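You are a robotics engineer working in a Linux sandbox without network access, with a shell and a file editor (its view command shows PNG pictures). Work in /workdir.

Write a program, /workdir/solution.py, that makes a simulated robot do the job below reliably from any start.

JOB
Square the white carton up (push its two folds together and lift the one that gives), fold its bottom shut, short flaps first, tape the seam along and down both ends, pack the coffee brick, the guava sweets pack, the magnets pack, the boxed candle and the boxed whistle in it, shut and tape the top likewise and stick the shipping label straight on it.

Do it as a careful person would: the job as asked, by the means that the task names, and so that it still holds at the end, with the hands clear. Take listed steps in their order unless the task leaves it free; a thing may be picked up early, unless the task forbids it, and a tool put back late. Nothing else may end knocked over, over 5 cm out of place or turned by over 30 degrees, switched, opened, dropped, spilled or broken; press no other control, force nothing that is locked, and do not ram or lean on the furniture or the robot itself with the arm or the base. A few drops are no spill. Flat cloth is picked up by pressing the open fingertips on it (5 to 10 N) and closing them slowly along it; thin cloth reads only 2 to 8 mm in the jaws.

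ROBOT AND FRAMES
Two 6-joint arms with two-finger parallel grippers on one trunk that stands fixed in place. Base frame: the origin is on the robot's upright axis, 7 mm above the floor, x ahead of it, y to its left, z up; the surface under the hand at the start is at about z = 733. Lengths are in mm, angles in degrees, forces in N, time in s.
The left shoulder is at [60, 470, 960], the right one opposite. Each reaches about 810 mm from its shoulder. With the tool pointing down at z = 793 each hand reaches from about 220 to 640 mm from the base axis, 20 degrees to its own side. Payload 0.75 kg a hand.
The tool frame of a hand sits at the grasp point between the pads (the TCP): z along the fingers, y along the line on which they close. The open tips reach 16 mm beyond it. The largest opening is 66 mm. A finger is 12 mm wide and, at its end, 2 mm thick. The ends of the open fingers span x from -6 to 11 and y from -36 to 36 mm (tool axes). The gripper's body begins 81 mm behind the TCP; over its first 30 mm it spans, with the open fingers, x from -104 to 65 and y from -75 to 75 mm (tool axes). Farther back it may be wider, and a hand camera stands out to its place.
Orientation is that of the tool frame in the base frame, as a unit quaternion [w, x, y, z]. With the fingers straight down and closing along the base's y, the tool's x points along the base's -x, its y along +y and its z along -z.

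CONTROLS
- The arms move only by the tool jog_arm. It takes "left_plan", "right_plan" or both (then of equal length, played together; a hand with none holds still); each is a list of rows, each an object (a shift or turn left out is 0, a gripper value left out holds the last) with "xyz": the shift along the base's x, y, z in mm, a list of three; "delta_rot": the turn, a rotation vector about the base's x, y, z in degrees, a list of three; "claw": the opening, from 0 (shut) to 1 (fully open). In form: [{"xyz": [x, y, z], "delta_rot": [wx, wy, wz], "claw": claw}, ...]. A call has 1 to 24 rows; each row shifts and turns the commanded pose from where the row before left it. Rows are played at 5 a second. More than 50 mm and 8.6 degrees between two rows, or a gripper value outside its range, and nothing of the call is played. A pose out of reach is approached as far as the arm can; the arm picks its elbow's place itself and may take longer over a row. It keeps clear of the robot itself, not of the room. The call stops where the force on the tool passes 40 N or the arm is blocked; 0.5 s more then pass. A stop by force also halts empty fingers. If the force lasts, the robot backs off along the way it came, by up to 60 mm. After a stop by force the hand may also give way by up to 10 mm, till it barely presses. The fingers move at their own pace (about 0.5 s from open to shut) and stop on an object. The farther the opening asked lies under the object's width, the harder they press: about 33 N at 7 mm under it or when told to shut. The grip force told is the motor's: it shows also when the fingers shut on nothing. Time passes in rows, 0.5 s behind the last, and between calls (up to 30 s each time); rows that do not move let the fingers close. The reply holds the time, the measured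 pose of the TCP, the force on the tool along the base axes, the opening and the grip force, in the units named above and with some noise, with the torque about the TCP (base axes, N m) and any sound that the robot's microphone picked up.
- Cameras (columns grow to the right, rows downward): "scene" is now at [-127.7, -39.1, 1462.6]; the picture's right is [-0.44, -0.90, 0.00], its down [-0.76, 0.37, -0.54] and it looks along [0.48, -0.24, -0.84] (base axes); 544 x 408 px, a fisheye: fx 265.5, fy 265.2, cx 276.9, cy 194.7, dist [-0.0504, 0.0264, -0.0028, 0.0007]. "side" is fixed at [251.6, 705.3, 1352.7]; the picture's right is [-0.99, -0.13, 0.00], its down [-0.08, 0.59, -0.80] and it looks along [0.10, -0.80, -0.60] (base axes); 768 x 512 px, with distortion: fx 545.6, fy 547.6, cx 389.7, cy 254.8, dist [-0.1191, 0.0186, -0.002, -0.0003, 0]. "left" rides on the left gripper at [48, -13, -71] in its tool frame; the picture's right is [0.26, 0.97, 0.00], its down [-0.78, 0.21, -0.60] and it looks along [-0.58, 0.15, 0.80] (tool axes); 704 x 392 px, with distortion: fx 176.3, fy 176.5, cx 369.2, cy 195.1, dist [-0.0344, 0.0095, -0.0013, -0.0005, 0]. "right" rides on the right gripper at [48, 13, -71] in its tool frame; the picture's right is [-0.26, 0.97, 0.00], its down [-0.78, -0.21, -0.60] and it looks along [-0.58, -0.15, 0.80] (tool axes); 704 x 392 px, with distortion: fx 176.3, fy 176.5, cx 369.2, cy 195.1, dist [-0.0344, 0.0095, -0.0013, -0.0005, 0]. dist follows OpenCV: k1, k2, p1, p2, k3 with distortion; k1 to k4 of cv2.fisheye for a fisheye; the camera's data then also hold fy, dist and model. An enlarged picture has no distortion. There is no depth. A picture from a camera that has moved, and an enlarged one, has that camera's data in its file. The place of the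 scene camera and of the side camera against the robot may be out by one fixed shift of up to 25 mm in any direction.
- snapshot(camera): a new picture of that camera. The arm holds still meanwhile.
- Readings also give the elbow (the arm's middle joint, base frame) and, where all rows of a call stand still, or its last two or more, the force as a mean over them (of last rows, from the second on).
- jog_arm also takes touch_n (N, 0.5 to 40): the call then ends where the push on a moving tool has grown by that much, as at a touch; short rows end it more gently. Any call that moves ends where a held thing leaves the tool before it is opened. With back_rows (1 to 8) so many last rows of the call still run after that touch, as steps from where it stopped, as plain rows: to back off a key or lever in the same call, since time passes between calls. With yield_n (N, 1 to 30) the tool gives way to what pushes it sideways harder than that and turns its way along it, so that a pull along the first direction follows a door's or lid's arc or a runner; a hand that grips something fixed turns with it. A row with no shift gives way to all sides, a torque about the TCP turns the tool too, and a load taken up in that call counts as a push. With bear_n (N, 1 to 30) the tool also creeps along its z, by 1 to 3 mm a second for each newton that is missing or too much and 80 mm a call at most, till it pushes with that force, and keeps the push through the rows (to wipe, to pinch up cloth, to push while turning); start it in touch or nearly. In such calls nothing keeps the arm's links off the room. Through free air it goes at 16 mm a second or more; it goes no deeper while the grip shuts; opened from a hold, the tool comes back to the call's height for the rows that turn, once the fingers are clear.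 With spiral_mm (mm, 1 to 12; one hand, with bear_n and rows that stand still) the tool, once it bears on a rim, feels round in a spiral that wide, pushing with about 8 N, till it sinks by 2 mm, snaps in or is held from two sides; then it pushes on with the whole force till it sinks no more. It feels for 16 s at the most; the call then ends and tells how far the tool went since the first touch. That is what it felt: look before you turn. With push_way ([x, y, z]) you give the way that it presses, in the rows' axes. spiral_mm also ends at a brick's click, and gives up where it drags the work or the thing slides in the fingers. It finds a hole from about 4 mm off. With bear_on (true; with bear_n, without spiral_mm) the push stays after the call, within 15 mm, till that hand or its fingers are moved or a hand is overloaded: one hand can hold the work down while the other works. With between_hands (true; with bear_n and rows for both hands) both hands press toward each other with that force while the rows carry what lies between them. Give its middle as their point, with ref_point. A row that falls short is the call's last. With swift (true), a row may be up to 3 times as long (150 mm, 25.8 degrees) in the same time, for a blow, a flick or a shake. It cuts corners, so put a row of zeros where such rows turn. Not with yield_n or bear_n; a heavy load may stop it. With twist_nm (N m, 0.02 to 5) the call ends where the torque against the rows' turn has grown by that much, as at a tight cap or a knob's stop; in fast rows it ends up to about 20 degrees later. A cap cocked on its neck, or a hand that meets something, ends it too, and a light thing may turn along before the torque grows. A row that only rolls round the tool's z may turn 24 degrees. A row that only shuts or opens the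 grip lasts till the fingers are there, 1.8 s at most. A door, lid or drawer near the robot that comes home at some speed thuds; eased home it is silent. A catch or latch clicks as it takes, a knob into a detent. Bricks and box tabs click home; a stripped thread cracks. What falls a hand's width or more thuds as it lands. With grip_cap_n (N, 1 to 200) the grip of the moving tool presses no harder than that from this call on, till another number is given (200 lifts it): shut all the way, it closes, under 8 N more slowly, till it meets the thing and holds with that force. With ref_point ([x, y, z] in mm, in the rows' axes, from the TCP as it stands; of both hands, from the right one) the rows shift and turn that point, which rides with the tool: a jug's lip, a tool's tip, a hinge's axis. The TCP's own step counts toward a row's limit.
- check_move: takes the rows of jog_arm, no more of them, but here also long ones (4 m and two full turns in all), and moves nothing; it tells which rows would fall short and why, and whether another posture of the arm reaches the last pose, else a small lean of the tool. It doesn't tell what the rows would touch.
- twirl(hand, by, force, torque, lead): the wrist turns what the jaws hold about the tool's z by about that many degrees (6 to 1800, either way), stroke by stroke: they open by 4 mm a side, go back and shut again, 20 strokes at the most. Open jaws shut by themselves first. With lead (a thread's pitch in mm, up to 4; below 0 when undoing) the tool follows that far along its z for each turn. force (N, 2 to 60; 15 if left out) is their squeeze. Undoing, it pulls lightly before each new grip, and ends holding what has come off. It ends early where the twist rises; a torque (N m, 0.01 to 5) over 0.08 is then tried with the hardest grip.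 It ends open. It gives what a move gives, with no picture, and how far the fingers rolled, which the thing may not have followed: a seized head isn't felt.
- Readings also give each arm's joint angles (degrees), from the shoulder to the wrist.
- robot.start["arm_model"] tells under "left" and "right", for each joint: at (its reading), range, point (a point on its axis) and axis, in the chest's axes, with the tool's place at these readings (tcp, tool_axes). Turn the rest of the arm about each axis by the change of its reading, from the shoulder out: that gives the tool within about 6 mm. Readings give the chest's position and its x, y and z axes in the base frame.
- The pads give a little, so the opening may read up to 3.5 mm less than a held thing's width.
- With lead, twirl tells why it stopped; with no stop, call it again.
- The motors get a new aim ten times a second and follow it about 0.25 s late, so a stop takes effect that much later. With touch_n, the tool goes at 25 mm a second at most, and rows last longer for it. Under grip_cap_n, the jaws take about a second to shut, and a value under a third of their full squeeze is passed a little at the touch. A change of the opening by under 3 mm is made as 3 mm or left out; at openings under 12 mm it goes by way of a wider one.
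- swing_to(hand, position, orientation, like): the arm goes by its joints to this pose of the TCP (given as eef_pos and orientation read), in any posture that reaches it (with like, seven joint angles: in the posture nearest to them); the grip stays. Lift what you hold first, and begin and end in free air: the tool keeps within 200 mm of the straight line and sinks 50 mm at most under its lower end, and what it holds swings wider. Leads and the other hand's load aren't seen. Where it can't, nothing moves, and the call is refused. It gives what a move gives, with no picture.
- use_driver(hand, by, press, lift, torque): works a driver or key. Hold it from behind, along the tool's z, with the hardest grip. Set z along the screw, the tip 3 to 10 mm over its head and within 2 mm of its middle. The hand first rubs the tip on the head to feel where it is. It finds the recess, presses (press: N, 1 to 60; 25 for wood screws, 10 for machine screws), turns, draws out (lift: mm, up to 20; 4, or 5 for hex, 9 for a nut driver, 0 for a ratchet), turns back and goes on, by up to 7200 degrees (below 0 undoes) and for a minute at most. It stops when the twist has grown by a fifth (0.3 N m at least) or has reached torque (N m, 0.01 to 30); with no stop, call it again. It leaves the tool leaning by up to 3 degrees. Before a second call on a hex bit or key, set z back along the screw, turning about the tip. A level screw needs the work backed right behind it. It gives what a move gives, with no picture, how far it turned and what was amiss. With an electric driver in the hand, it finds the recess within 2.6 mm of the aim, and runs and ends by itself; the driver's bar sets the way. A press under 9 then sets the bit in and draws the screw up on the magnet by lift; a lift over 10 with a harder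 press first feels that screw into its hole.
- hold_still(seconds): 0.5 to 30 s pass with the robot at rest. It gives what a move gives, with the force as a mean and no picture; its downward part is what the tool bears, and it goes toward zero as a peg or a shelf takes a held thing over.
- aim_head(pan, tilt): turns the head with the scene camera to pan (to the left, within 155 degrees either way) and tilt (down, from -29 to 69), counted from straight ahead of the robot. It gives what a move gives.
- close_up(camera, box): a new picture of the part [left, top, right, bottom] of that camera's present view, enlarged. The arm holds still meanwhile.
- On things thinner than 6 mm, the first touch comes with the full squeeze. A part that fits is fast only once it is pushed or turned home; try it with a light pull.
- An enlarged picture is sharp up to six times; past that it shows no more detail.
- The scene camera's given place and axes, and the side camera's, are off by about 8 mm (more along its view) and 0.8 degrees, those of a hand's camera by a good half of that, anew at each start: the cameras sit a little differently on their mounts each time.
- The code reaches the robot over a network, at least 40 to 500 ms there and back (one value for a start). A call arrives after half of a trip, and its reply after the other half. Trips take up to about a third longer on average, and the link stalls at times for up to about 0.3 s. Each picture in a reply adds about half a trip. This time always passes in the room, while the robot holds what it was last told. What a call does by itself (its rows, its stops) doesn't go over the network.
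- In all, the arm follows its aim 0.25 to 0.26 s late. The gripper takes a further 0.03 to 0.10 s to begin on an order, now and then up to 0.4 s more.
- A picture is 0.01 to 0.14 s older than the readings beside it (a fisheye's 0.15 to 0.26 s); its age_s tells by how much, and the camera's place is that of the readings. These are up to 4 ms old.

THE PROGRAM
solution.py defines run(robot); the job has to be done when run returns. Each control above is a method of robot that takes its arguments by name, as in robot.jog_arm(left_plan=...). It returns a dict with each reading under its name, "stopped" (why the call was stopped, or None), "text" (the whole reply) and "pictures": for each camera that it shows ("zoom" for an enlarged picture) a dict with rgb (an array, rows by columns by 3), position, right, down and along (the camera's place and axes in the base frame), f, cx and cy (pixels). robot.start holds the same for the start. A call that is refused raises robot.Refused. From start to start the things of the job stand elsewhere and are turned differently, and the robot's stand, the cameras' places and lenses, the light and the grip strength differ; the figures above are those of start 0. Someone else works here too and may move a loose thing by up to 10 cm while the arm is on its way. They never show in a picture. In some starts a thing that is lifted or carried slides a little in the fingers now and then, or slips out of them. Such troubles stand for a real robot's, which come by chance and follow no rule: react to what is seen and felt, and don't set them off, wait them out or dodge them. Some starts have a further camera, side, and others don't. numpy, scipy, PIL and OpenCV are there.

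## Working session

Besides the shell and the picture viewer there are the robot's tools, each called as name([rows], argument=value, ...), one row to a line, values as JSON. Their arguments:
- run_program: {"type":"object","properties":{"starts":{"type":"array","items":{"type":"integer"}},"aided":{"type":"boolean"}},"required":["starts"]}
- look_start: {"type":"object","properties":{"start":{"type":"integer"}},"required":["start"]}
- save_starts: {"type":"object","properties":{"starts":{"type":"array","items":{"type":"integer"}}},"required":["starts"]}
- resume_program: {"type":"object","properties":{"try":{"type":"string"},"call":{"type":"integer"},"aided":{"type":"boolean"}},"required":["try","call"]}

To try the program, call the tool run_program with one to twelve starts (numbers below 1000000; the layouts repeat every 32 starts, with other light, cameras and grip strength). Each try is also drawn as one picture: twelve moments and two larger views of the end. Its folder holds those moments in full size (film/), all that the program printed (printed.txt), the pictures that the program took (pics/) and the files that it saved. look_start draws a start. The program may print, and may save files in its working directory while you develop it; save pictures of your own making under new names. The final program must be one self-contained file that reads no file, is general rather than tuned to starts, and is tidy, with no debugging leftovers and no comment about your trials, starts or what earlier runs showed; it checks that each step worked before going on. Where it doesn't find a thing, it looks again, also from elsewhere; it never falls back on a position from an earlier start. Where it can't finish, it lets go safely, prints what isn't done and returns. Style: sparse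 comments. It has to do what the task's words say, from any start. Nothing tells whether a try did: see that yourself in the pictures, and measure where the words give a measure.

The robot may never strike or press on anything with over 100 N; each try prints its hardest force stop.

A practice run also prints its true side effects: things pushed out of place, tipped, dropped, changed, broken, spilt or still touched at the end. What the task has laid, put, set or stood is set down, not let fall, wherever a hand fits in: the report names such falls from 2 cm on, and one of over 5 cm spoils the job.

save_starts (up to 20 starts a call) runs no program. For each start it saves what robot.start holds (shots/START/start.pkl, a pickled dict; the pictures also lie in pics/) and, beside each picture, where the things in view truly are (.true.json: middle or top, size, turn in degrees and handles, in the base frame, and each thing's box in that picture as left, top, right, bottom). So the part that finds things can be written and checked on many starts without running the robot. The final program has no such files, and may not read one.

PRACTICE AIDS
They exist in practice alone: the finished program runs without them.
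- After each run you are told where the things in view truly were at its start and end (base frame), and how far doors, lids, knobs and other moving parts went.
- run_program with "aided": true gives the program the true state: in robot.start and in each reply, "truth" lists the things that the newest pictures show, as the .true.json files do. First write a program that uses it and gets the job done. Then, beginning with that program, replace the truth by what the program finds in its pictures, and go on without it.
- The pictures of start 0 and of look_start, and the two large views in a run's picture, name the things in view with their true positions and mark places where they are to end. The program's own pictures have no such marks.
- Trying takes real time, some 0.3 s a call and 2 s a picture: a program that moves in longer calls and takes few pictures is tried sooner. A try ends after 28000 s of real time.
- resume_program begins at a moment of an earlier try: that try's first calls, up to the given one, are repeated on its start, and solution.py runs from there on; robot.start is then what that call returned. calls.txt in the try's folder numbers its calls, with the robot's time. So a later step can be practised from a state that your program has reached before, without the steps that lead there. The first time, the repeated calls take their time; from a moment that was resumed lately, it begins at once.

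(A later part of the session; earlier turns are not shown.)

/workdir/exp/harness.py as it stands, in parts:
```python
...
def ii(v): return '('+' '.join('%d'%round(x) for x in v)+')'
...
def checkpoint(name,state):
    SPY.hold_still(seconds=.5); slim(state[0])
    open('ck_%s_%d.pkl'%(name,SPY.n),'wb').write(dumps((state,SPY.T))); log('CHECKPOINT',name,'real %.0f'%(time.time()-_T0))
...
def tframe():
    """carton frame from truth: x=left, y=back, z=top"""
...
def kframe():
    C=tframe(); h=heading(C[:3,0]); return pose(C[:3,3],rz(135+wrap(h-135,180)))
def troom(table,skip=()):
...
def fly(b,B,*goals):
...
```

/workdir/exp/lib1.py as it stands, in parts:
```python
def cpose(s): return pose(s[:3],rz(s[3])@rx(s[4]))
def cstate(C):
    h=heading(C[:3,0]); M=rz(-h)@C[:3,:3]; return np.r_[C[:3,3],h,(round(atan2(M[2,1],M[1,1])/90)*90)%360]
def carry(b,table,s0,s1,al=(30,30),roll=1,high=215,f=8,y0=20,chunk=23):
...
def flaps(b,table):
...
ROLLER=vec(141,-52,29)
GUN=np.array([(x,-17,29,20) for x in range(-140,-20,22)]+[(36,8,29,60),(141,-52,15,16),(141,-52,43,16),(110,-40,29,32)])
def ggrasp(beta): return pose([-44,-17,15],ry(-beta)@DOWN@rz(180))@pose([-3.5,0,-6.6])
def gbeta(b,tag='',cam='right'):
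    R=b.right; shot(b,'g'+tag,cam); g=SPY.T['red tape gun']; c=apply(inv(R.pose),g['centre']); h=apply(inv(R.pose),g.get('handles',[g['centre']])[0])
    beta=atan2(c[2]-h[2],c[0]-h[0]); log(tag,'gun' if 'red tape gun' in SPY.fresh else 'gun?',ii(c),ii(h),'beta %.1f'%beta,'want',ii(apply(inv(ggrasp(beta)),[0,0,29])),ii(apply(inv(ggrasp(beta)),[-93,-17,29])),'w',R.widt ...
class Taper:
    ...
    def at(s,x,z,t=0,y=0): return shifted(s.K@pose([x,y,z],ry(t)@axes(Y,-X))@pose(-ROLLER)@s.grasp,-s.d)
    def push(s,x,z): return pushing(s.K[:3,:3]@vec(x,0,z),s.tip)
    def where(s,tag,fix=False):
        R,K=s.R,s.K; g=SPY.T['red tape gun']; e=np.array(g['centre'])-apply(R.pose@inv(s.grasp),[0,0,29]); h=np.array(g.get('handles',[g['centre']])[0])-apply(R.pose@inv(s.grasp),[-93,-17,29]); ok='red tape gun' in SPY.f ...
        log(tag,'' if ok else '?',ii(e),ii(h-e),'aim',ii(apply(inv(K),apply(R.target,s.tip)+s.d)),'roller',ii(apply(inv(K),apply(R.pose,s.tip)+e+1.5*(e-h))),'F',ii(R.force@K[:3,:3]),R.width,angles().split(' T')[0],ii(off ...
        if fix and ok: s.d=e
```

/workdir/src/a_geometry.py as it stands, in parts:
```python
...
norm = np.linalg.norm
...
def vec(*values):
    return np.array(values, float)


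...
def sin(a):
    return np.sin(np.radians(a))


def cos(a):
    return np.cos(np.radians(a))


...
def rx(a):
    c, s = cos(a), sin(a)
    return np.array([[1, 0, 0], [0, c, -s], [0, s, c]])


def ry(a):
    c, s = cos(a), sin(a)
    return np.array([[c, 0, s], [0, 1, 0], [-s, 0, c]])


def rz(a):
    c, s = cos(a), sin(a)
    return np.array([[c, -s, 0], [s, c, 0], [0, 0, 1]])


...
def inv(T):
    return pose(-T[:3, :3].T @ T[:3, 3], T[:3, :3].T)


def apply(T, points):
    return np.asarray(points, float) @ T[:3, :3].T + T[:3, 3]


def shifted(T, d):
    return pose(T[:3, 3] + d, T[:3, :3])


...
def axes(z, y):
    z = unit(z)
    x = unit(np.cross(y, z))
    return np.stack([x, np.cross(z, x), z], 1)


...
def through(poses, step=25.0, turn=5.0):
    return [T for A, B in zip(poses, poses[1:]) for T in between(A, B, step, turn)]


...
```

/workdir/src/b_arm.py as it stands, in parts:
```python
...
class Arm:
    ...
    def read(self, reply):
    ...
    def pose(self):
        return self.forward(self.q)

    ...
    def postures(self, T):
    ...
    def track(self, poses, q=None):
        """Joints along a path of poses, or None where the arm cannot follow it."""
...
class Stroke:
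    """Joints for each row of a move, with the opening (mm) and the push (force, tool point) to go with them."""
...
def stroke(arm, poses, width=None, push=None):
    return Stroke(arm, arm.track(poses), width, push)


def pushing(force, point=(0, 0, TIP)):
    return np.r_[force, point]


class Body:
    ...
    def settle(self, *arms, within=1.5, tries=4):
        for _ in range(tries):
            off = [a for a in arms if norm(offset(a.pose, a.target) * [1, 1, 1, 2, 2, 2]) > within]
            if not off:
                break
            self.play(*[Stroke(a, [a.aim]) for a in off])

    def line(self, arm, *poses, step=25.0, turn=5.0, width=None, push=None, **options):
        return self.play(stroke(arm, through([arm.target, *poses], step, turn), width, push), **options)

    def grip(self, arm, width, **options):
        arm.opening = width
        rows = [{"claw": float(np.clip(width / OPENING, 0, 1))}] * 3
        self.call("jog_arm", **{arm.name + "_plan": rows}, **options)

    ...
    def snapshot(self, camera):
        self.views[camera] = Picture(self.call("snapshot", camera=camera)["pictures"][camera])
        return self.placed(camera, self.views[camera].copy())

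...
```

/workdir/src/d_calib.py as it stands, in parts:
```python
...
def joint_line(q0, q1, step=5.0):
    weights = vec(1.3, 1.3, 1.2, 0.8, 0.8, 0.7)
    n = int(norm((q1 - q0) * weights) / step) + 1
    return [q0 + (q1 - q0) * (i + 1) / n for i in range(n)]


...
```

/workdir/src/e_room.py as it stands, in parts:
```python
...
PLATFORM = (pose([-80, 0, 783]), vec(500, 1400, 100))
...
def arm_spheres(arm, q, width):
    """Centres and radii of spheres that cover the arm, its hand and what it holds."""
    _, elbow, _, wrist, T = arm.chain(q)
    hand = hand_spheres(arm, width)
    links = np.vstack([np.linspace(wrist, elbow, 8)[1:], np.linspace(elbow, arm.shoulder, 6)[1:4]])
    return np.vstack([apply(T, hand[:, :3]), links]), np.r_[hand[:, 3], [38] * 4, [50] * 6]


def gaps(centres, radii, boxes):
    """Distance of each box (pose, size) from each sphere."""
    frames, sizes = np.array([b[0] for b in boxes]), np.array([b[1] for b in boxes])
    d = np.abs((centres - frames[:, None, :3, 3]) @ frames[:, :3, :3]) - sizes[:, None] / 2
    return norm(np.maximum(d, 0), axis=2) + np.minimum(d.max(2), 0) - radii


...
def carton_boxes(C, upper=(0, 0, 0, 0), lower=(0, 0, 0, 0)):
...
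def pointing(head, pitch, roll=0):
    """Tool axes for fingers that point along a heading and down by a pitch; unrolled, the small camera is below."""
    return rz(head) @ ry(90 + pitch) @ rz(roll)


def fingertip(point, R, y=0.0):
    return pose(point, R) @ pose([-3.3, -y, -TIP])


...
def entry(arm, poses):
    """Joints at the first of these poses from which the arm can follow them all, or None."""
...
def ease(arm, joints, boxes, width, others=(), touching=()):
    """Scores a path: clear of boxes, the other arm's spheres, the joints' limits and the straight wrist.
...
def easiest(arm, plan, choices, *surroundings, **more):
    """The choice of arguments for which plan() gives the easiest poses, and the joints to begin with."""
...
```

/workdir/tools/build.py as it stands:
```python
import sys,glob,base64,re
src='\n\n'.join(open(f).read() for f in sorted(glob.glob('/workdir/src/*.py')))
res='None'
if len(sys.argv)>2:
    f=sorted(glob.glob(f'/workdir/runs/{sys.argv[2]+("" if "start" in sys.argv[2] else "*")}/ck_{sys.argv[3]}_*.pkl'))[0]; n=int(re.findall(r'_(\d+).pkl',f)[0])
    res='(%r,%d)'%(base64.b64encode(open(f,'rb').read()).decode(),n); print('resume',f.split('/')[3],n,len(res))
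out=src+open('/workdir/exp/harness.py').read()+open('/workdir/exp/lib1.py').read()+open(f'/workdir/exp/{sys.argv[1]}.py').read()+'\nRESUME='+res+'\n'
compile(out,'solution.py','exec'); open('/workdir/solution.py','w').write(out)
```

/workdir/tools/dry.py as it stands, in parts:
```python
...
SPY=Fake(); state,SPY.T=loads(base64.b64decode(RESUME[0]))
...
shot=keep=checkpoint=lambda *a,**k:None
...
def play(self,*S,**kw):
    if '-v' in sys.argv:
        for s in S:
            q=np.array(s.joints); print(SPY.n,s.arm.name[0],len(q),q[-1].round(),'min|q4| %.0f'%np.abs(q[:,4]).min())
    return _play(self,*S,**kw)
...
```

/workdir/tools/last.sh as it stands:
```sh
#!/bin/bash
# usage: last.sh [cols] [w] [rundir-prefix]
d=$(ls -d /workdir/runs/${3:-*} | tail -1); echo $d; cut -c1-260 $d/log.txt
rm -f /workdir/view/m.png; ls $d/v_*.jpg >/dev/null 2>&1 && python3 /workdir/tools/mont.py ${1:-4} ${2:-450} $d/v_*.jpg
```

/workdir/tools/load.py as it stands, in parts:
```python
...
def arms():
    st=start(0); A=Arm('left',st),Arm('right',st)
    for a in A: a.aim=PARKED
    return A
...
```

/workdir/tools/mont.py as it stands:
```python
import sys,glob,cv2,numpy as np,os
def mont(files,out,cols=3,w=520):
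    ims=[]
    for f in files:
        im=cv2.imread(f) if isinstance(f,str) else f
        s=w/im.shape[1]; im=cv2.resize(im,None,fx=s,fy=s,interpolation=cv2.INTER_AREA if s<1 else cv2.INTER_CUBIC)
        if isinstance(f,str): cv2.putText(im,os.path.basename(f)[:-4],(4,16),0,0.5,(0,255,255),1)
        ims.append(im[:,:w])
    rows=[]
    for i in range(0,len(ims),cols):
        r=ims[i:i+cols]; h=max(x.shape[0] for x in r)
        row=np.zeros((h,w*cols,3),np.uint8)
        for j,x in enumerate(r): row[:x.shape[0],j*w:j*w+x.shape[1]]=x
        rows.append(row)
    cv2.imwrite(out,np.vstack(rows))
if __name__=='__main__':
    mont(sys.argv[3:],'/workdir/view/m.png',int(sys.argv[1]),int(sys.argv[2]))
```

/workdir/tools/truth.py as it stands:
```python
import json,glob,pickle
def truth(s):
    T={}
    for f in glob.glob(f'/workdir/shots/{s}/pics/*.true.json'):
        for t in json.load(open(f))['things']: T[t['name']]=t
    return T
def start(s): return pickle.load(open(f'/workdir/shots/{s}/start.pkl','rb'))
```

resume_program(try="061_start22", call=143, aided=true)

```text
start 22: the program ran to its end; ended at 372 s after 21 calls; force stops 0; side effects: order carton back bottom is still touched; order carton front bottom is still touched; order gun is still touched; picture: runs/065_start22/film.png
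truly, at the start (base frame, mm): white carton middle [428.0, -30.0, 738.0], turned -93.0 degrees; coffee brick middle [273.0, 204.0, 754.0], turned -102.0 degrees; white carton inside top [383.0, -27.0, 824.0], turned -93.0 degrees; guava sweets pack middle [392.0, 288.0, 751.0], turned 140.0 degrees; magnets pack middle [436.0, 171.0, 748.0], turned 114.0 degrees; boxed candle middle [539.0, 291.0, 755.0], turned -97.0 degrees; boxed whistle middle [613.0, 75.0, 753.0], turned -148.0 degrees; shipping label middle [666.0, -241.0, 811.0], turned -82.0 degrees; white carton back wall middle [420.0, -199.0, 747.0], turned to 178.0 degrees (shut 90.0, open 0.0); white carton back bottom flap middle [326.0, -195.0, 747.0], turned to 0.0 degrees (shut 90.0, open 0.0); white carton back top flap middle [514.0, -204.0, 747.0], turned to 0.0 degrees (shut 90.0, open 0.0); white carton front bottom flap middle [334.0, -25.0, 738.0], turned to 0.0 degrees (shut 90.0, open 0.0); white carton left wall middle [430.0, 6.0, 744.0], turned to 2.0 degrees (shut 90.0, open 0.0); white carton left bottom flap middle [340.0, 10.0, 744.0], turned to 0.0 degrees (shut 90.0, open 0.0); white carton front top flap middle [522.0, -34.0, 738.0], turned to 0.0 degrees (shut 90.0, open 0.0); white carton left top flap middle [519.0, 1.0, 744.0], turned to 0.0 degrees (shut 90.0, open 0.0)
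truly, at the end (base frame, mm): white carton middle [327.0, -94.0, 872.0], turned -73.0 degrees; coffee brick middle [273.0, 204.0, 754.0], turned -102.0 degrees; white carton inside top [410.0, -68.0, 917.0], turned -73.0 degrees; guava sweets pack middle [392.0, 288.0, 751.0], turned 140.0 degrees; magnets pack middle [436.0, 171.0, 748.0], turned 114.0 degrees; boxed candle middle [539.0, 291.0, 755.0], turned -97.0 degrees; boxed whistle middle [623.0, 80.0, 753.0], turned -139.0 degrees; shipping label middle [666.0, -241.0, 811.0], turned -82.0 degrees; white carton left bottom flap middle [387.0, 3.0, 919.0], turned to 90.0 degrees (shut 90.0, open 0.0); white carton front bottom flap middle [368.0, -81.0, 923.0], turned to 90.3 degrees (shut 90.0, open 0.0); white carton back bottom flap middle [454.0, -62.0, 923.0], turned to 90.3 degrees (shut 90.0, open 0.0); red tape gun middle [446.0, -180.0, 1102.0], turned 120.0 degrees; white carton left wall middle [376.0, 45.0, 872.0], turned to 87.7 degrees (shut 90.0, open 0.0); white carton back wall middle [495.0, -49.0, 872.0], turned to 92.3 degrees (shut 90.0, open 0.0); white carton right bottom flap middle [436.0, -146.0, 919.0], turned to 90.0 degrees (shut 90.0, open 0.0); white carton left top flap middle [376.0, 45.0, 782.0], turned to 0.1 degrees (shut 90.0, open 0.0)
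truly, parts that move: white carton back wall turns from 90 (shut) to 0 (open) degrees: 178 at the start, 92.3 to 178 on the way, 92.3 at the end; white carton back bottom flap turns from 90 (shut) to 0 (open) degrees: 0 at the start, 0 to 90.3 on the way, 90.3 at the end; white carton back top flap turns from 90 (shut) to 0 (open) degrees: 0 at the start, 0 to 0 on the way, 0 at the end; white carton front bottom flap turns from 90 (shut) to 0 (open) degrees: 0 at the start, 0 to 90.3 on the way, 90.3 at the end; white carton left wall turns from 90 (shut) to 0 (open) degrees: 2 at the start, 2 to 87.7 on the way, 87.7 at the end; white carton left bottom flap turns from 90 (shut) to 0 (open) degrees: 0 at the start, 0 to 90 on the way, 90 at the end; white carton front top flap turns from 90 (shut) to 0 (open) degrees: 0 at the start, 0 to 0 on the way, 0 at the end; white carton left top flap turns from 90 (shut) to 0 (open) degrees: 0 at the start, 0 to 0.1 on the way, 0.1 at the end
```

```bash
cd /workdir && tools/last.sh 2 500
```

```text
/workdir/runs/065_start22
146 t333 near  (-6 -2 -11) (-2 0 0) aim (-148 0 -85) roller (-142 -1 -82) F (-2 0 -1) 21.60 W88 B[90 90 90 90] (0 0 0 0)
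147 t334 touch  (-7 -2 -11) (-1 0 1) aim (-136 0 -80) roller (-135 0 -82) F (-2 -1 -8) 21.60 W88 B[90 90 90 90] (0 0 0 0)
148 t336 f0  (-6 -1 -11) (-2 -1 1) aim (-136 0 -65) roller (-135 -3 -69) F (0 0 -9) 21.60 W88 B[90 90 90 90] (0 0 0 0)
149 t338 f2  (-6 -2 -11) (-2 0 1) aim (-136 0 -50) roller (-136 -1 -54) F (-2 0 -8) 21.60 W88 B[90 90 90 90] (0 0 0 0)
150 t340 f4  (-6 -3 -12) (-2 1 2) aim (-136 0 -35) roller (-137 0 -40) F (-3 -1 -8) 21.60 W88 B[90 90 90 90] (0 0 0 0)
151 t343 TEXT ['heard: rip']
151 t343 f6  (-6 -3 -12) (-2 3 3) aim (-136 0 -20) roller (-136 2 -26) F (-4 0 -9) 22.10 W88 B[90 90 90 90] (0 0 0 0)
152 t345 f8  (-5 -6 -14) (-4 6 4) aim (-136 0 -5) roller (-138 4 -14) F (-5 -1 -10) 22.80 W88 B[90 90 90 90] (0 0 0 0)
153 t348 over  (-5 -3 -13) (-3 3 3) aim (-120 0 16) roller (-128 -7 11) F (-4 -6 -2) 21.90 W88 B[90 90 90 90] (0 0 0 0)
156 t354 f0  (-5 -2 -14) (-1 -1 1) aim (-103 0 12) roller (-101 -5 11) F (0 0 -6) 21.60 W88 B[90 90 90 90] (0 0 0 0)
157 t358 f2  (-4 -4 -15) (0 0 1) aim (-88 0 12) roller (-89 -2 11) F (-1 5 -5) 21.60 W88 B[90 90 90 90] (0 0 0 0)
158 t363 TEXT ['heard: rip, rip']
158 t363 f4  (-3 -6 -15) (1 -2 0) aim (-73 0 12) roller (-72 -2 9) F (-4 5 -1) 21.60 W88 B[90 90 90 90] (0 0 0 0)
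159 t367 f6  (-2 -8 -15) (2 -2 1) aim (-58 0 12) roller (-62 -3 9) F (-4 4 2) 21.60 W88 B[90 90 90 90] (0 0 0 0)
161 t369 CHECKPOINT half real 62
164 t371 END real 68
```

View /workdir/view/m.png

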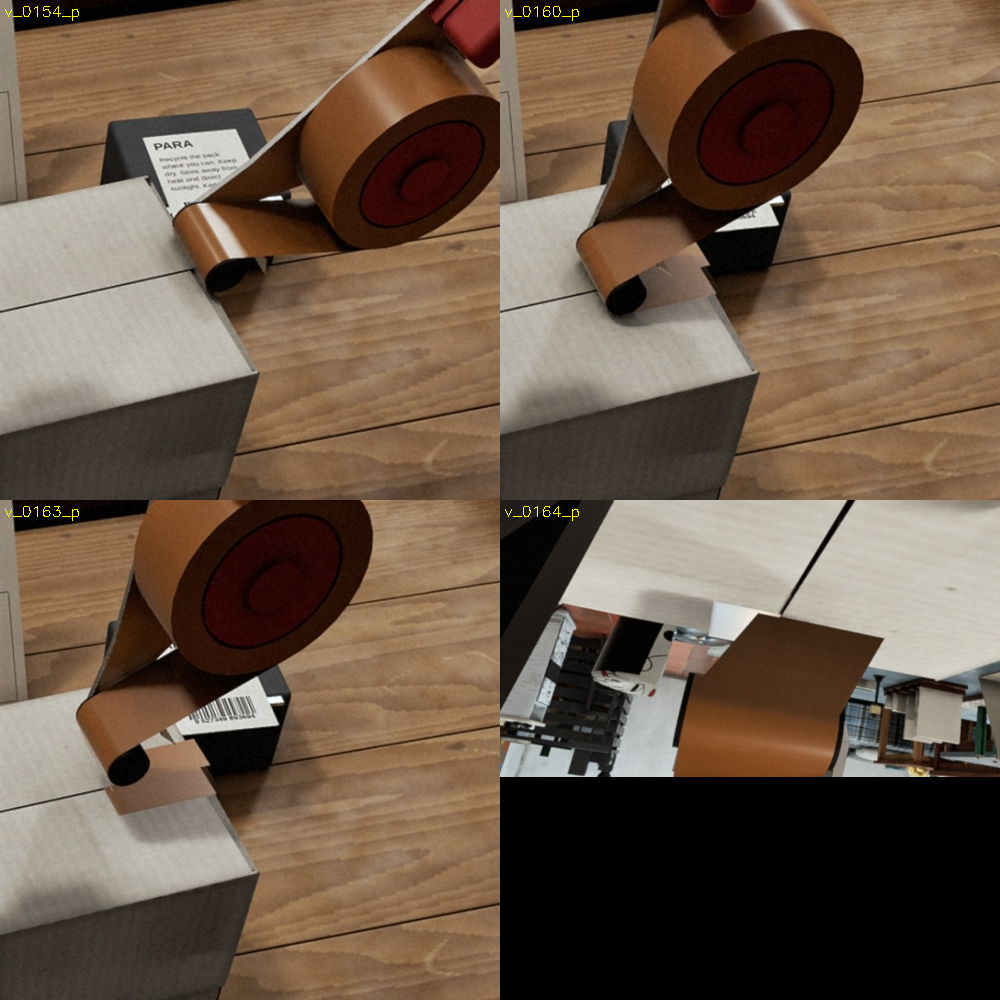

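```bash
cd /workdir && python3 - <<'E'
import cv2,numpy as np
o=[]
for f,(x,y) in(('065_start22/v_0163_p.jpg',(.30,.52)),('065_start22/v_0160_p.jpg',(.30,.52)),('064_start22/v_0174_p.jpg',(.33,.52))):
    im=cv2.imread('runs/'+f); h,w=im.shape[:2]; r=int(.2*w); o.append(cv2.resize(im[int(y*h)-r:int(y*h)+r,int(x*w)-r:int(x*w)+r],(520,520),interpolation=cv2.INTER_CUBIC))
cv2.imwrite('view/m.png',np.hstack(o))
E
```

```text
(no output)
```

View /workdir/view/m.png

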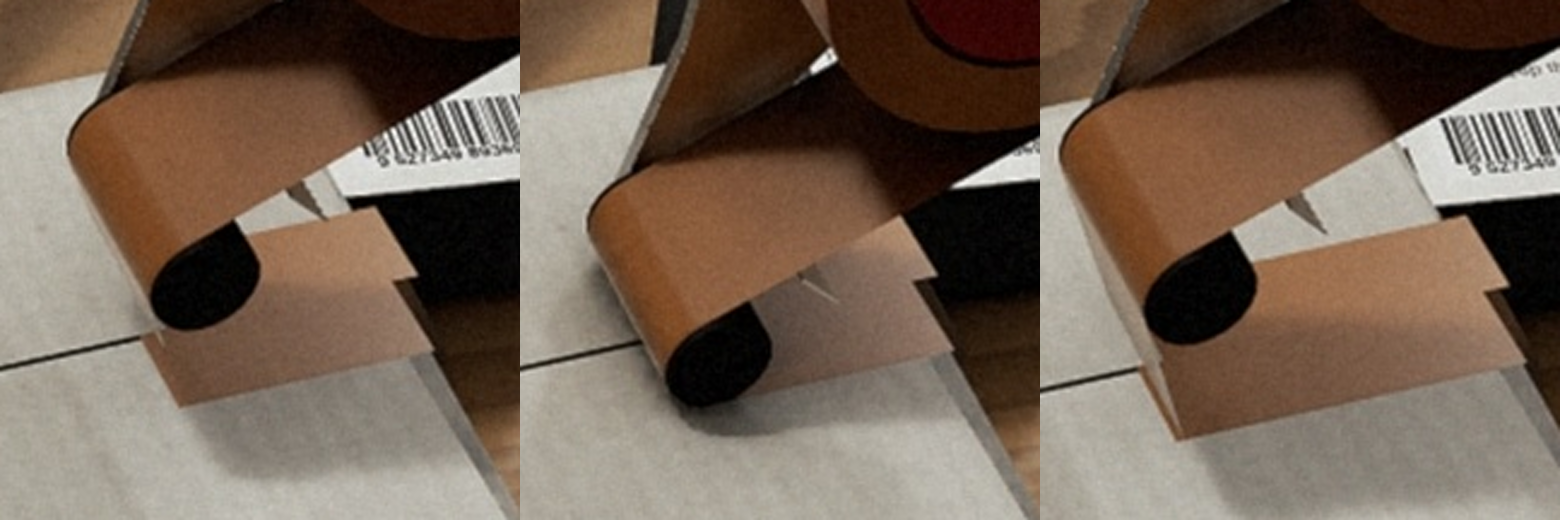

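```bash
cd /workdir; cat > exp/e29.py <<'E'
def main(robot,st):
    b,table,K=st[:3]; L,R=b.arms
    b.snapshot('scene'); T=Taper(b); K=T.K; at=T.at; end=apply(T.K,[100,0,10])
    b.line(L,shifted(L.target,K[:3,:3]@vec(40,0,50))); T.where('L up')
    lb=lambda x,hd,p,roll,z=0: K@fingertip([x,-62,z],pointing(hd,p,roll))
    path=[at(-58,12),at(124,12,10),at(136,-50,35)]; Q=R.track(through(path))
    B=troom(table,['red tape gun','carton'])
    c,q=easiest(L,lambda *c:[lb(*c,30),lb(*c)],[(100,),(120,130,140,150,160),(10,20,30,40),(-60,-30,0,30,60)],B,0,others=[arm_spheres(R,q,22) for q in Q[::2]+Q[-1:]],touching=carton_boxes(kframe(),[90]*4))
    fly(b,troom(table,['red tape gun']),(L,q,0)); b.line(L,lb(*c),step=6,learn=False); b.play(stroke(L,[lb(*c)]*2,push=pushing(-10*Z))); T.where('L on')
    for x in (30,124): b.line(R,at(x,12,10),step=8,push=T.push(0,-7)); T.where('top')
    shot(b,'p','scene',K[:3,3],400); checkpoint('edge',(b,table,K))
    b.line(R,at(138,12,35),step=5,learn=False); b.line(R,at(137,-2,35),step=5,learn=False); T.where('round'); shot(b,'p','scene',end,250)
    for z in (-20,-35,-50): b.line(R,at(136,z,35),step=4,push=T.push(-7,0)); T.where('wall')
    shot(b,'p','scene',end,250); shot(b,'p','side',end,250)
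    b.line(R,at(160,-50,25),step=4,learn=False); T.where('off'); shot(b,'p','scene',end,250)
    b.line(R,at(180,20,15),step=6,learn=False); T.where('off'); shot(b,'p','side',end,250)
E
python3 tools/build.py e29 065_start22 half && python3 tools/dry.py -v
```

```text
resume 065_start22 161 28308
0 l 3 [ 51.  18.  85.  13.  47. -25.] min|q4| 44
  File "solution.py", line 1047, in main
    c,q=easiest(L,lambda *c:[lb(*c,30),lb(*c)],[(100,),(120,130,140,150,160),(10,20,30,40),(-60,-30,0,30,60)],B,0,others=[arm_spheres(R,q,22) for q in Q[::2]+Q[-1:]],touching=carton_boxes(kframe(),[90TypeError: 'NoneType' object is not subscriptable

['1 t0 L up ? (-1 -8 -12) (1 -2 1) aim (-65 -2 10) roller (-62 -3 9) F (-4 4 2) 0 W88? B[90? 90? 90? 90?] (0 0 0 0)']
```

```bash
cd /workdir && cat > /tmp/s1.py <<'E'
exec(open('tools/load.py').read()); exec(open('exp/lib1.py').read())
L,R=arms(); table=735
B=[(pose([600,0,table-50]),vec(1200,2000,100)),PLATFORM]
def sc(K,beta,t2):
    g=ggrasp(beta); R.held=np.c_[apply(inv(g),GUN[:,:3]),GUN[:,3]]
    P=[K@pose([x,0,z+12],ry(t)@axes(Y,-X))@pose(-ROLLER)@g for x,z,t in((-150,-55,-25),(-136,12,-25),(-40,12,5),(60,12,10),(140,12,t2),(140,-55,t2),(150,-55,25))]
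    best=-99
    for q in R.postures(P[0]):
        J=R.track([P[0]]+through(P,30,8),q)
        if J: R.aim=q; best=max(best,min(ease(R,np.array(J),B,22),min(gaps(*arm_spheres(R,j,22),B).min() for j in J[-9:])))
    return best
for beta in (47,25,0):
  print('beta',beta)
  for h in (110,125,140,155,170):
    print(' h',h,' | '.join('x%d '%x+' '.join('%3d'%min(sc(pose([x,y,table+top],rz(h)),beta,52) for top in(105,188)) for y in(-200,-150,-100,-50,0)) for x in(360,400,440,480)))
E
python3 /tmp/s1.py; cat tools/layouts.py; python3 tools/layouts.py
```

```text
beta 47
 h 110 x360 -99 -99 -99 -99 -99 | x400 -99 -99 -99 -99 -99 | x440 -99 -99 -99 -99 -99 | x480 -99 -99 -99 -99 -99
 h 125 x360  15 -99 -99 -99 -99 | x400  15 -99 -99 -99 -99 | x440  14 -99 -99 -99 -99 | x480  11 -99 -99 -99 -99
 h 140 x360  15  15  11 -99 -99 | x400  12  12  10 -99 -99 | x440 -99 -99 -99 -99 -99 | x480 -99 -99 -99 -99 -99
 h 155 x360 -99 -99 -99 -99 -99 | x400 -99 -99 -99 -99 -99 | x440 -99 -99 -99 -99 -99 | x480 -99 -99 -99 -99 -99
 h 170 x360 -99 -99 -99 -99 -99 | x400 -99 -99 -99 -99 -99 | x440 -99 -99 -99 -99 -99 | x480 -99 -99 -99 -99 -99
beta 25
 h 110 x360 -99 -99 -99 -99 -99 | x400 -99 -99 -99 -99 -99 | x440 -99 -99 -99 -99 -99 | x480 -99 -99 -99 -99 -99
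 h 125 x360 -99 -99 -99 -99 -99 | x400 -99 -99 -99 -99 -99 | x440 -99 -99 -99 -99 -99 | x480 -99 -99 -99 -99 -99
 h 140 x360 -99 -99 -99 -99 -99 | x400 -99 -99 -99 -99 -99 | x440 -99 -99 -99 -99   6 | x480 -99 -99 -99   6   2
 h 155 x360 -99 -99 -99 -99 -99 | x400 -99 -99 -99 -99 -99 | x440 -99 -99 -99 -99 -99 | x480 -99 -99 -99 -99 -99
 h 170 x360 -99 -99 -99 -99 -99 | x400 -99 -99 -99 -99 -99 | x440 -99 -99 -99 -99 -99 | x480 -99 -99 -99 -99 -99
beta 0
 h 110 x360  15  15  12 -99 -99 | x400  15  15  11 -99 -99 | x440  15  15   8 -99 -99 | x480  15  15   4 -99 -99
 h 125 x360  15  15  15  15   2 | x400  15  15  15  15   2 | x440  15  15  15  15 -99 | x480  15  15  15  14 -99
 h 140 x360  15  15  15  15  15 | x400  15  15  15  15  14 | x440  15  15  15  14  13 | x480  15  15  15  13  12
 h 155 x360  15  15  15  15  15 | x400  15  15  15  15  15 | x440  15  15  15  14  10 | x480   8   7   5 -99 -99
 h 170 x360   3   3   3   3   2 | x400  12  10   6 -99 -99 | x440 -99 -99 -99 -99 -99 | x480 -99 -99 -99 -99 -99
exec(open('/workdir/tools/load.py').read())
def rect(c,yaw,x0,x1,y0,y1): return apply(pose([c[0],c[1],0],rz(yaw)),[[x0,y0,0],[x1,y0,0],[x1,y1,0],[x0,y1,0]])
k=.19
def px(P): return np.int32(np.c_[(560-P[:,1])*k,(860-P[:,0])*k])
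ims=[]
for s in range(32):
    T=truth(s); im=np.full((int(760*k),int(1260*k),3),255,np.uint8)
    for x in range(200,900,200): cv2.polylines(im,[px(vec([x,-900],[x,900]))],0,(220,220,220))
    for y in range(-600,600,200): cv2.polylines(im,[px(vec([0,y],[900,y]))],0,(220,220,220) if y else (150,150,150))
    for n,t in T.items():
        if n=='white carton': cv2.polylines(im,[px(rect(t['centre'],t['yaw']+90,-136,136,-294,124))],1,(0,0,0))
        elif n=='shipping label': cv2.fillPoly(im,[px(rect(t['centre'],t['yaw']+90,-32,88,-60,60))],(60,60,60)); cv2.polylines(im,[px(rect(t['centre'],t['yaw']+90,-57,57,-38,38))],1,(255,0,0))
        elif n=='red tape gun':
            for r in((-152,-20,-28,-6),(-18,90,-46,62),(90,153,-64,-27)): cv2.fillPoly(im,[px(rect(t['centre'],t['yaw'],*r))],(0,0,255))
        elif 'carton' not in n: a,b=t['size'][:2]; cv2.fillPoly(im,[px(rect(t['centre'],t['yaw'],-a/2,a/2,-b/2,b/2))],(0,160,0))
    cv2.putText(im,str(s),(2,12),0,.45,(0,0,0)); im[-1]=0; im[:,-1]=0; ims.append(im)
cv2.imwrite('/workdir/view/m.png',np.vstack([np.hstack(ims[i:i+8]) for i in range(0,32,8)]))
```

View /workdir/view/m.png

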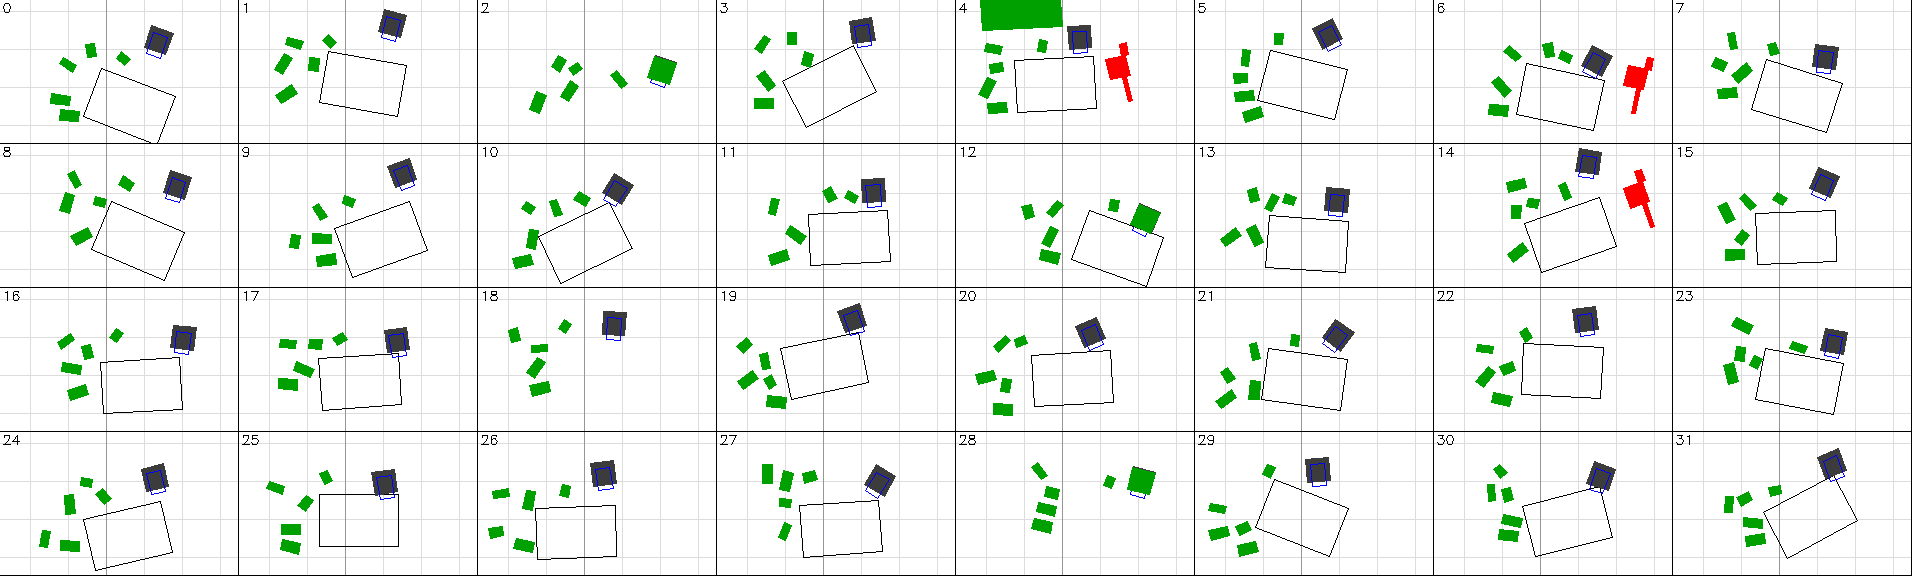

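```bash
cd /workdir
cat > /tmp/s2.py <<'E'
exec(open('tools/load.py').read()); exec(open('exp/lib1.py').read())
L,R=arms(); table=735
B=[(pose([600,0,table-50]),vec(1200,2000,100)),PLATFORM]
g=ggrasp(0); R.held=np.c_[apply(inv(g),GUN[:,:3]),GUN[:,3]]
def log(*a): global LAST; LAST=a
def sc(K,t2=52):
    P=[K@pose([x,0,z+12],ry(t)@axes(Y,-X))@pose(-ROLLER)@g for x,z,t in((-40,12,5),(60,12,10),(140,12,t2),(140,-55,t2),(150,-55,25))]
    J=next((J for J in(R.track([P[0]]+through(P,40,14),q) for q in R.postures(P[0])) if J),None)
    if not J: return 'R'
    S=[arm_spheres(R,q,22) for q in J]; O=[(np.vstack([s[0] for s in S]),np.concatenate([s[1] for s in S]))]
    lb=lambda x,hd,p,roll,z=0: K@fingertip([x,-62,z],pointing(hd,p,roll))
    try: easiest(L,lambda *c:[lb(*c,1),lb(*c)],[(70,100),(100,115,130,145),(20,35,50),(-40,0,40)],B,0,others=O,touching=carton_boxes(K@pose([0,0,-52.5]),[90]*4))
    except Failed: return 'L'
    return '%d %s'%(LAST[3],ii(LAST[2]))
for h in (110,120,130,140,150):
  for x in(360,410):
    for top in (105,188):
      print(' h',h,x,top,' | '.join(sc(pose([x,y,table+top],rz(h))) for y in(-100,-60,-20,20)))
E
time python3 /tmp/s2.py
```

```text
 h 110 360 105 13 (100 115 35 0) | R | R | R
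 h 110 360 188 12 (100 115 35 0) | R | R | R
 h 110 410 105 8 (100 130 20 0) | R | R | R
 h 110 410 188 11 (100 130 20 0) | R | R | R
 h 120 360 105 13 (100 115 35 -40) | 13 (100 115 35 -40) | 13 (100 115 35 -40) | R
 h 120 360 188 13 (100 115 35 -40) | 13 (100 115 35 -40) | R | R
 h 120 410 105 13 (100 115 35 -40) | 13 (100 115 35 -40) | 13 (100 115 35 -40) | R
 h 120 410 188 13 (100 115 35 -40) | 13 (100 115 35 -40) | R | R
 h 130 360 105 13 (100 115 35 -40) | 13 (100 115 35 -40) | 13 (100 115 35 -40) | 13 (100 100 35 -40)
 h 130 360 188 13 (100 115 35 -40) | 13 (100 115 35 -40) | 13 (100 115 35 -40) | 13 (100 115 35 -40)
 h 130 410 105 13 (100 115 35 -40) | 13 (100 115 35 -40) | 13 (100 115 35 -40) | 13 (100 115 35 -40)
 h 130 410 188 13 (100 115 35 -40) | 13 (100 115 35 -40) | 13 (100 115 35 -40) | 13 (100 115 35 -40)
 h 140 360 105 13 (100 100 35 -40) | 13 (100 100 35 -40) | 13 (100 100 35 -40) | 13 (100 100 35 -40)
 h 140 360 188 13 (100 100 35 -40) | 13 (100 100 35 -40) | 13 (100 100 35 -40) | 13 (100 100 35 -40)
 h 140 410 105 13 (100 115 35 -40) | 13 (100 100 35 -40) | 13 (100 100 35 -40) | 13 (100 100 35 -40)
 h 140 410 188 13 (100 115 35 -40) | 13 (100 115 35 -40) | 13 (100 115 35 -40) | 13 (100 115 35 -40)
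 h 150 360 105 13 (70 100 35 -40) | 13 (70 100 35 -40) | 13 (70 100 35 -40) | 13 (70 100 35 -40)
 h 150 360 188 13 (100 100 35 -40) | 13 (100 100 35 -40) | 13 (100 100 35 -40) | 13 (100 100 35 -40)
 h 150 410 105 13 (100 100 35 -40) | 13 (100 100 35 -40) | 13 (100 100 35 -40) | 13 (100 100 35 -40)
 h 150 410 188 13 (100 100 35 -40) | 13 (100 100 35 -40) | 13 (100 100 35 -40) | 13 (100 100 35 -40)
real	0m51.205s
user	0m37.722s
sys	0m9.972s
```

```bash
cd /workdir && cat exp/e23.py; cat >> exp/lib1.py <<'E'
def getgun(b,table,g):
    L,R=b.arms
    G=pose([*g['centre'][:2],table],rz(g['yaw']))
    P=lambda yaw:[shifted(T,z*Z) for T in [G@ggrasp(0)@pose(R=rz(yaw))] for z in(90,0,290)]
    yaw=next(y for y in(0,3,-3,6,-6,9,-9,12,-12) if entry(R,P(y)) is not None); P=P(yaw)
    fly(b,troom(table),(R,P,50)); b.line(R,P[1],step=15); b.settle(R)
    b.grip(R,0); T=Taper(b,47)
    b.line(R,P[2],step=12)
    fly(b,troom(table,['red tape gun']),(R,vec(10,0,125,0,-35,0),None)); gbeta(b,'level')
    for cap in (15,8,5): b.grip(R,0,grip_cap_n=cap); gbeta(b,'cap%d'%cap)
    b.play(Stroke(R,joint_line(R.aim,vec(10,0,125,0,-45,0),2))); gbeta(b,'up')
    b.grip(R,0,grip_cap_n=200); return gbeta(b,'tight'),P
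E
cat > exp/e30.py <<'E'
def main(robot,st):
    b,table=st[:2]; L,R=b.arms; b.snapshot('scene'); g=SPY.T['red tape gun']
    carry(b,table,cstate(tframe()),vec(390,-60,table+136,128,180),al=(8,8),y0=30)
    K=flaps(b,table); checkpoint('shut',(b,table,K))
    beta,P=getgun(b,table,g); checkpoint('gun',(b,table,beta,P))
E
python3 tools/build.py e30 051_start22 one && python3 tools/dry.py -v
```

```text
def main(robot,st):
    b,table=st; L,R=b.arms
    s1=vec(410,-70,table+137,110,180)
    b.snapshot('scene'); carry(b,table,cstate(tframe()),s1,al=(8,8),chunk=12,y0=30)
    checkpoint('up',(b,table))
    if not SPY.fresh: globals()['tframe']=lambda:cpose(s1)
    K=flaps(b,table)
    checkpoint('shut',(b,table,K))
resume 051_start22 69 27495
  File "solution.py", line 1054, in main
    carry(b,table,cstate(tframe()),vec(390,-60,table+136,128,180),al=(8,8),y0=30)
  File "solution.py", line 928, in carry
    fly(b,troom(table),*[(a,[shifted(h(a,s0,30),20*Z)]+[h(a,s) for s in S],66) for a in b.arms])
  File "solution.py", line 909, in fly
    if q is None: raise Failed(f'{a.name} no entry {[len(a.postures(T)) for T in P]}')
Failed: right no entry [2, 2, 2, 2, 2, 2, 2, 2, 2, 2, 2, 2, 2, 2, 2, 2, 2, 1, 1, 1, 2, 2, 2, 2, 2, 2, 2, 2, 1, 1, 1, 1, 1, 1, 1, 0, 0, 0, 0, 0]

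[]
```

```bash
cd /workdir && cat > /tmp/s3.py <<'E'
exec(open('tools/load.py').read()); exec(open('exp/lib1.py').read())
L,R=arms(); table=737
def h(a,s,off=0,y0=30,roll=1): return cpose(s)@fingertip([a.side*(126+off),y0,0],axes([-a.side*cos(s[5]),0,sin(s[5])],roll*a.side*Y))
for x,y,hh in((410,-70,110),(390,-60,120),(390,-60,128),(370,-70,125),(370,-70,130),(350,-60,130)):
    s=vec(x,y,table+136,hh,180,8); K=pose([x,y,table+182],rz(hh))
    print(x,y,hh)
    for a in(L,R):
        for off in (0,30):
            T=h(a,s,off); print('   ',a.name,off,ii(apply(T,[0,0,-200])),round(norm(apply(T,[0,0,-200])-a.shoulder)),[ii(q) for q in a.postures(T)])
    for p in (10,30,50):
        print('    rp',p,[(round(norm(apply(T,[0,0,-200])-R.shoulder)),[ii(q[3:]) for q in R.postures(T)][-1:]) for a,back in((0,45),(0,0),(70,0),(70,50)) for T in [K@pose([0,-87,4],rx(-a))@fingertip([-88,0,60],pointing(0,p))@pose([0,0,-back])]])
E
python3 /tmp/s3.py
```

```text
410 -70 110
    left 0 (322 259 906) 341 ['(39 33 123 144 62 -166)', '(39 33 123 -36 -62 14)']
    left 30 (312 287 906) 316 ['(36 31 128 142 65 -167)', '(36 31 128 -38 -65 13)']
    right 0 (554 -379 906) 506 ['(10 52 78 78 92 -131)', '(10 52 78 -102 -92 49)']
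    right 30 (565 -407 906) 511 ['(7 53 76 76 95 -130)', '(7 53 76 -104 -95 50)']
    rp 10 [(564, ['(-102 -96 74)']), (558, ['(-101 -91 73)']), (460, ['(-90 -85 -22)']), (459, ['(-94 -89 -21)'])]
    rp 30 [(577, ['(-120 -94 85)']), (569, ['(-120 -88 83)']), (393, ['(-77 -65 -30)']), (375, ['(-82 -70 -30)'])]
    rp 50 [(597, []), (586, ['(-140 -91 95)']), (343, ['(-54 -45 -44)']), (308, ['(-59 -49 -42)'])]
390 -60 120
    left 0 (246 249 906) 294 ['(50 29 133 -11 -65 3)']
    left 30 (231 275 906) 265 ['(49 28 139 -12 -69 3)']
    right 0 (586 -339 906) 544 ['(14 59 63 75 99 -124)', '(14 59 63 -105 -99 56)']
    right 30 (601 -365 906) 553 ['(11 61 59 73 102 -123)']
    rp 10 [(602, []), (592, ['(-101 -99 82)']), (495, ['(-95 -91 -16)']), (501, ['(-98 -96 -15)'])]
    rp 30 [(611, []), (599, []), (426, ['(-86 -71 -25)']), (415, ['(-90 -76 -25)'])]
    rp 50 [(623, []), (609, []), (368, ['(-67 -50 -36)']), (339, ['(-72 -54 -35)'])]
390 -60 128
    left 0 (205 226 906) 289 ['(59 29 134 8 -65 -2)']
    left 30 (186 250 906) 260 ['(60 27 140 9 -70 -2)']
    right 0 (623 -309 906) 588 []
    right 30 (641 -333 906) 600 []
    rp 10 [(644, []), (629, []), (536, ['(-98 -97 -9)']), (547, [])]
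    rp 30 [(649, []), (633, []), (465, ['(-92 -77 -19)']), (461, ['(-96 -82 -19)'])]
    rp 50 [(654, []), (638, []), (402, ['(-78 -56 -29)']), (379, ['(-82 -60 -29)'])]
370 -70 125
    left 0 (200 225 906) 287 ['(60 29 135 6 -66 -2)']
    left 30 (183 250 906) 258 ['(61 27 141 6 -70 -1)']
    right 0 (589 -331 906) 550 ['(15 60 61 72 103 -124)']
    right 30 (606 -355 906) 561 ['(12 62 56 71 106 -122)']
    rp 10 [(607, []), (593, ['(78 103 -98)']), (499, ['(-97 -95 -16)']), (508, ['(-100 -99 -15)'])]
    rp 30 [(613, []), (599, []), (429, ['(-89 -75 -24)']), (422, ['(-94 -80 -24)'])]
    rp 50 [(622, []), (606, []), (366, ['(-73 -54 -35)']), (342, ['(-78 -59 -33)'])]
370 -70 130
    left 0 (175 209 906) 290 ['(66 29 134 18 -66 -5)']
    left 30 (156 232 906) 262 ['(68 27 140 19 -70 -4)']
    right 0 (611 -311 906) 576 ['(16 66 47 72 108 -118)']
    right 30 (630 -334 906) 589 []
    rp 10 [(632, []), (616, []), (524, ['(-99 -99 -12)']), (537, ['(79 104 170)'])]
    rp 30 [(636, []), (620, []), (453, ['(-93 -78 -21)']), (450, ['(-97 -83 -21)'])]
    rp 50 [(640, []), (623, []), (388, ['(-79 -58 -31)']), (368, ['(-84 -62 -30)'])]
350 -60 130
    left 0 (155 219 906) 273 ['(69 28 138 21 -68 -5)']
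    left 30 (136 242 906) 246 ['(72 27 143 22 -73 -4)']
    right 0 (591 -301 906) 560 ['(18 62 56 72 105 -122)']
    right 30 (610 -324 906) 572 ['(15 65 50 71 109 -120)']
    rp 10 [(617, []), (601, []), (508, ['(-99 -97 -15)']), (520, ['(79 102 167)'])]
    rp 30 [(622, []), (606, []), (438, ['(-92 -77 -23)']), (433, ['(-96 -82 -23)'])]
    rp 50 [(628, []), (611, []), (374, ['(-76 -56 -33)']), (352, ['(-81 -61 -32)'])]
```

```bash
cd /workdir; cat > exp/e30.py <<'E'
def main(robot,st):
    b,table=st[:2]; L,R=b.arms; b.snapshot('scene'); g=SPY.T['red tape gun']; s1=vec(385,-110,table+137,114,180)
    carry(b,table,cstate(tframe()),s1,al=(8,8),y0=30)
    if not SPY.fresh: globals()['tframe']=lambda:cpose(s1)
    K=flaps(b,table); checkpoint('shut',(b,table,K))
    beta,P=getgun(b,table,g); checkpoint('gun',(b,table,beta,P))
E
python3 tools/build.py e30 051_start22 one && python3 tools/dry.py -v | tail -22
```

```text
resume 051_start22 69 27495
11 l 4 [ 49.  30. 129. -19. -63.   7.] min|q4| 60
11 r 4 [   4.   52.   78. -109. -100.   47.] min|q4| 98
12 r 13 [  7.  33.  68. -64. -15.  44.] min|q4| 15
14 r 23 [31. 17. 70.  9. 84.  7.] min|q4| 18
16 l 19 [ 71.   5. 131.   8. -36.  -6.] min|q4| 36
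17 l 6 [ 70.  17. 116.   7. -33.  -5.] min|q4| 33
17 r 6 [31. 17. 77.  9. 76.  6.] min|q4| 76
19 r 20 [41. 25. 86.  8. 58. 14.] min|q4| 58
20 r 11 [44. 26. 72. 28. 65. 14.] min|q4| 61
21 r 14 [39. 28. 85. 33. 55.  1.] min|q4| 55
22 l 8 [ 61.  20. 117. -18. -39.  49.] min|q4| 33
23 r 7 [31. 22. 67. 29. 80.  6.] min|q4| 58
24 l 8 [ 55.  27. 116. -26. -53.  85.] min|q4| 39
  File "solution.py", line 1056, in main
    K=flaps(b,table); checkpoint('shut',(b,table,K))
  File "solution.py", line 1013, in flaps
    fly(b,troom(table),(R,[rp(0,70),rp(0),rp(35),rp(70)],50))
  File "solution.py", line 909, in fly
    if q is None: raise Failed(f'{a.name} no entry {[len(a.postures(T)) for T in P]}')
Failed: right no entry [1, 2, 2, 2]

['24 t0 out W85? B[44? 0? 0? 0?] T[0? 0? 0? 0?] (0 0 0 0) e (0 0 0) (0 0 0) F (1 -2 -6) (0 0 -3) 0', '25 t0 near W85? B[44? 0? 0? 0?] T[0? 0? 0? 0?] (0 0 0 0) e (0 0 0) (0 0 0) F (1 -2 -6) (0 0 -3) 0']
```

```bash
cd /workdir && sed -i "s/fly(b,troom(table),(R,\[rp(0,70),rp(0),rp(35),rp(70)\],50))/fly(b,troom(table),(R,[shifted(rp(0,20),45*Z),rp(0),rp(35),rp(70)],50))/" exp/lib1.py && sed -i 's/137,114,180/137,112,180/' exp/e30.py && python3 tools/build.py e30 051_start22 one && python3 tools/dry.py -v | tail -22
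```

```text
resume 051_start22 69 27495
25 r 22 [ 18.  31.  50. -28.  16.  41.] min|q4| 16
27 r 15 [  10.   41.   63. -103.  -99.   74.] min|q4| 16
28 r 5 [  12.   44.   67. -103.  -95.   67.] min|q4| 95
30 r 14 [ 10.  36.  99. -94. -89. -25.] min|q4| 89
31 l 5 [ 57.  21. 116. -26. -43.  63.] min|q4| 43
33 l 6 [ 53.  11. 131. -29. -49.  63.] min|q4| 44
34 l 19 [ 37.   3. 100. -17. -18.  22.] min|q4| 18
36 l 19 [64. 27. 68.  3. 52. -5.] min|q4| 14
37 l 3 [62. 28. 69.  4. 51. -8.] min|q4| 51
38 l 8 [ 59.  30.  72.   7.  47. -12.] min|q4| 47
40 r 6 [   1.   36.   97. -100.  -96.  -24.] min|q4| 90
41 l 5 [ 58.  31.  74.   7.  44. -14.] min|q4| 44
42 r 16 [  1.  30.  98. -48. -17.  74.] min|q4| 17
45 r 10 [  0.  24.  98.   0.  57. 165.] min|q4| 18
46 r 6 [  0.  35. 101.  -0.  44. 165.] min|q4| 44
48 r 25 [  0.  14.  74.   0.  92. 165.] min|q4| 46
50 r 15 [  6.   6. 103.   0.  19.  70.] min|q4| 19
52 r 6 [ 10.   0. 125.   0. -35.   0.] min|q4| 15
56 r 5 [ 10.   0. 125.   0. -45.   0.] min|q4| 37
dry ok
 58
 calls
```

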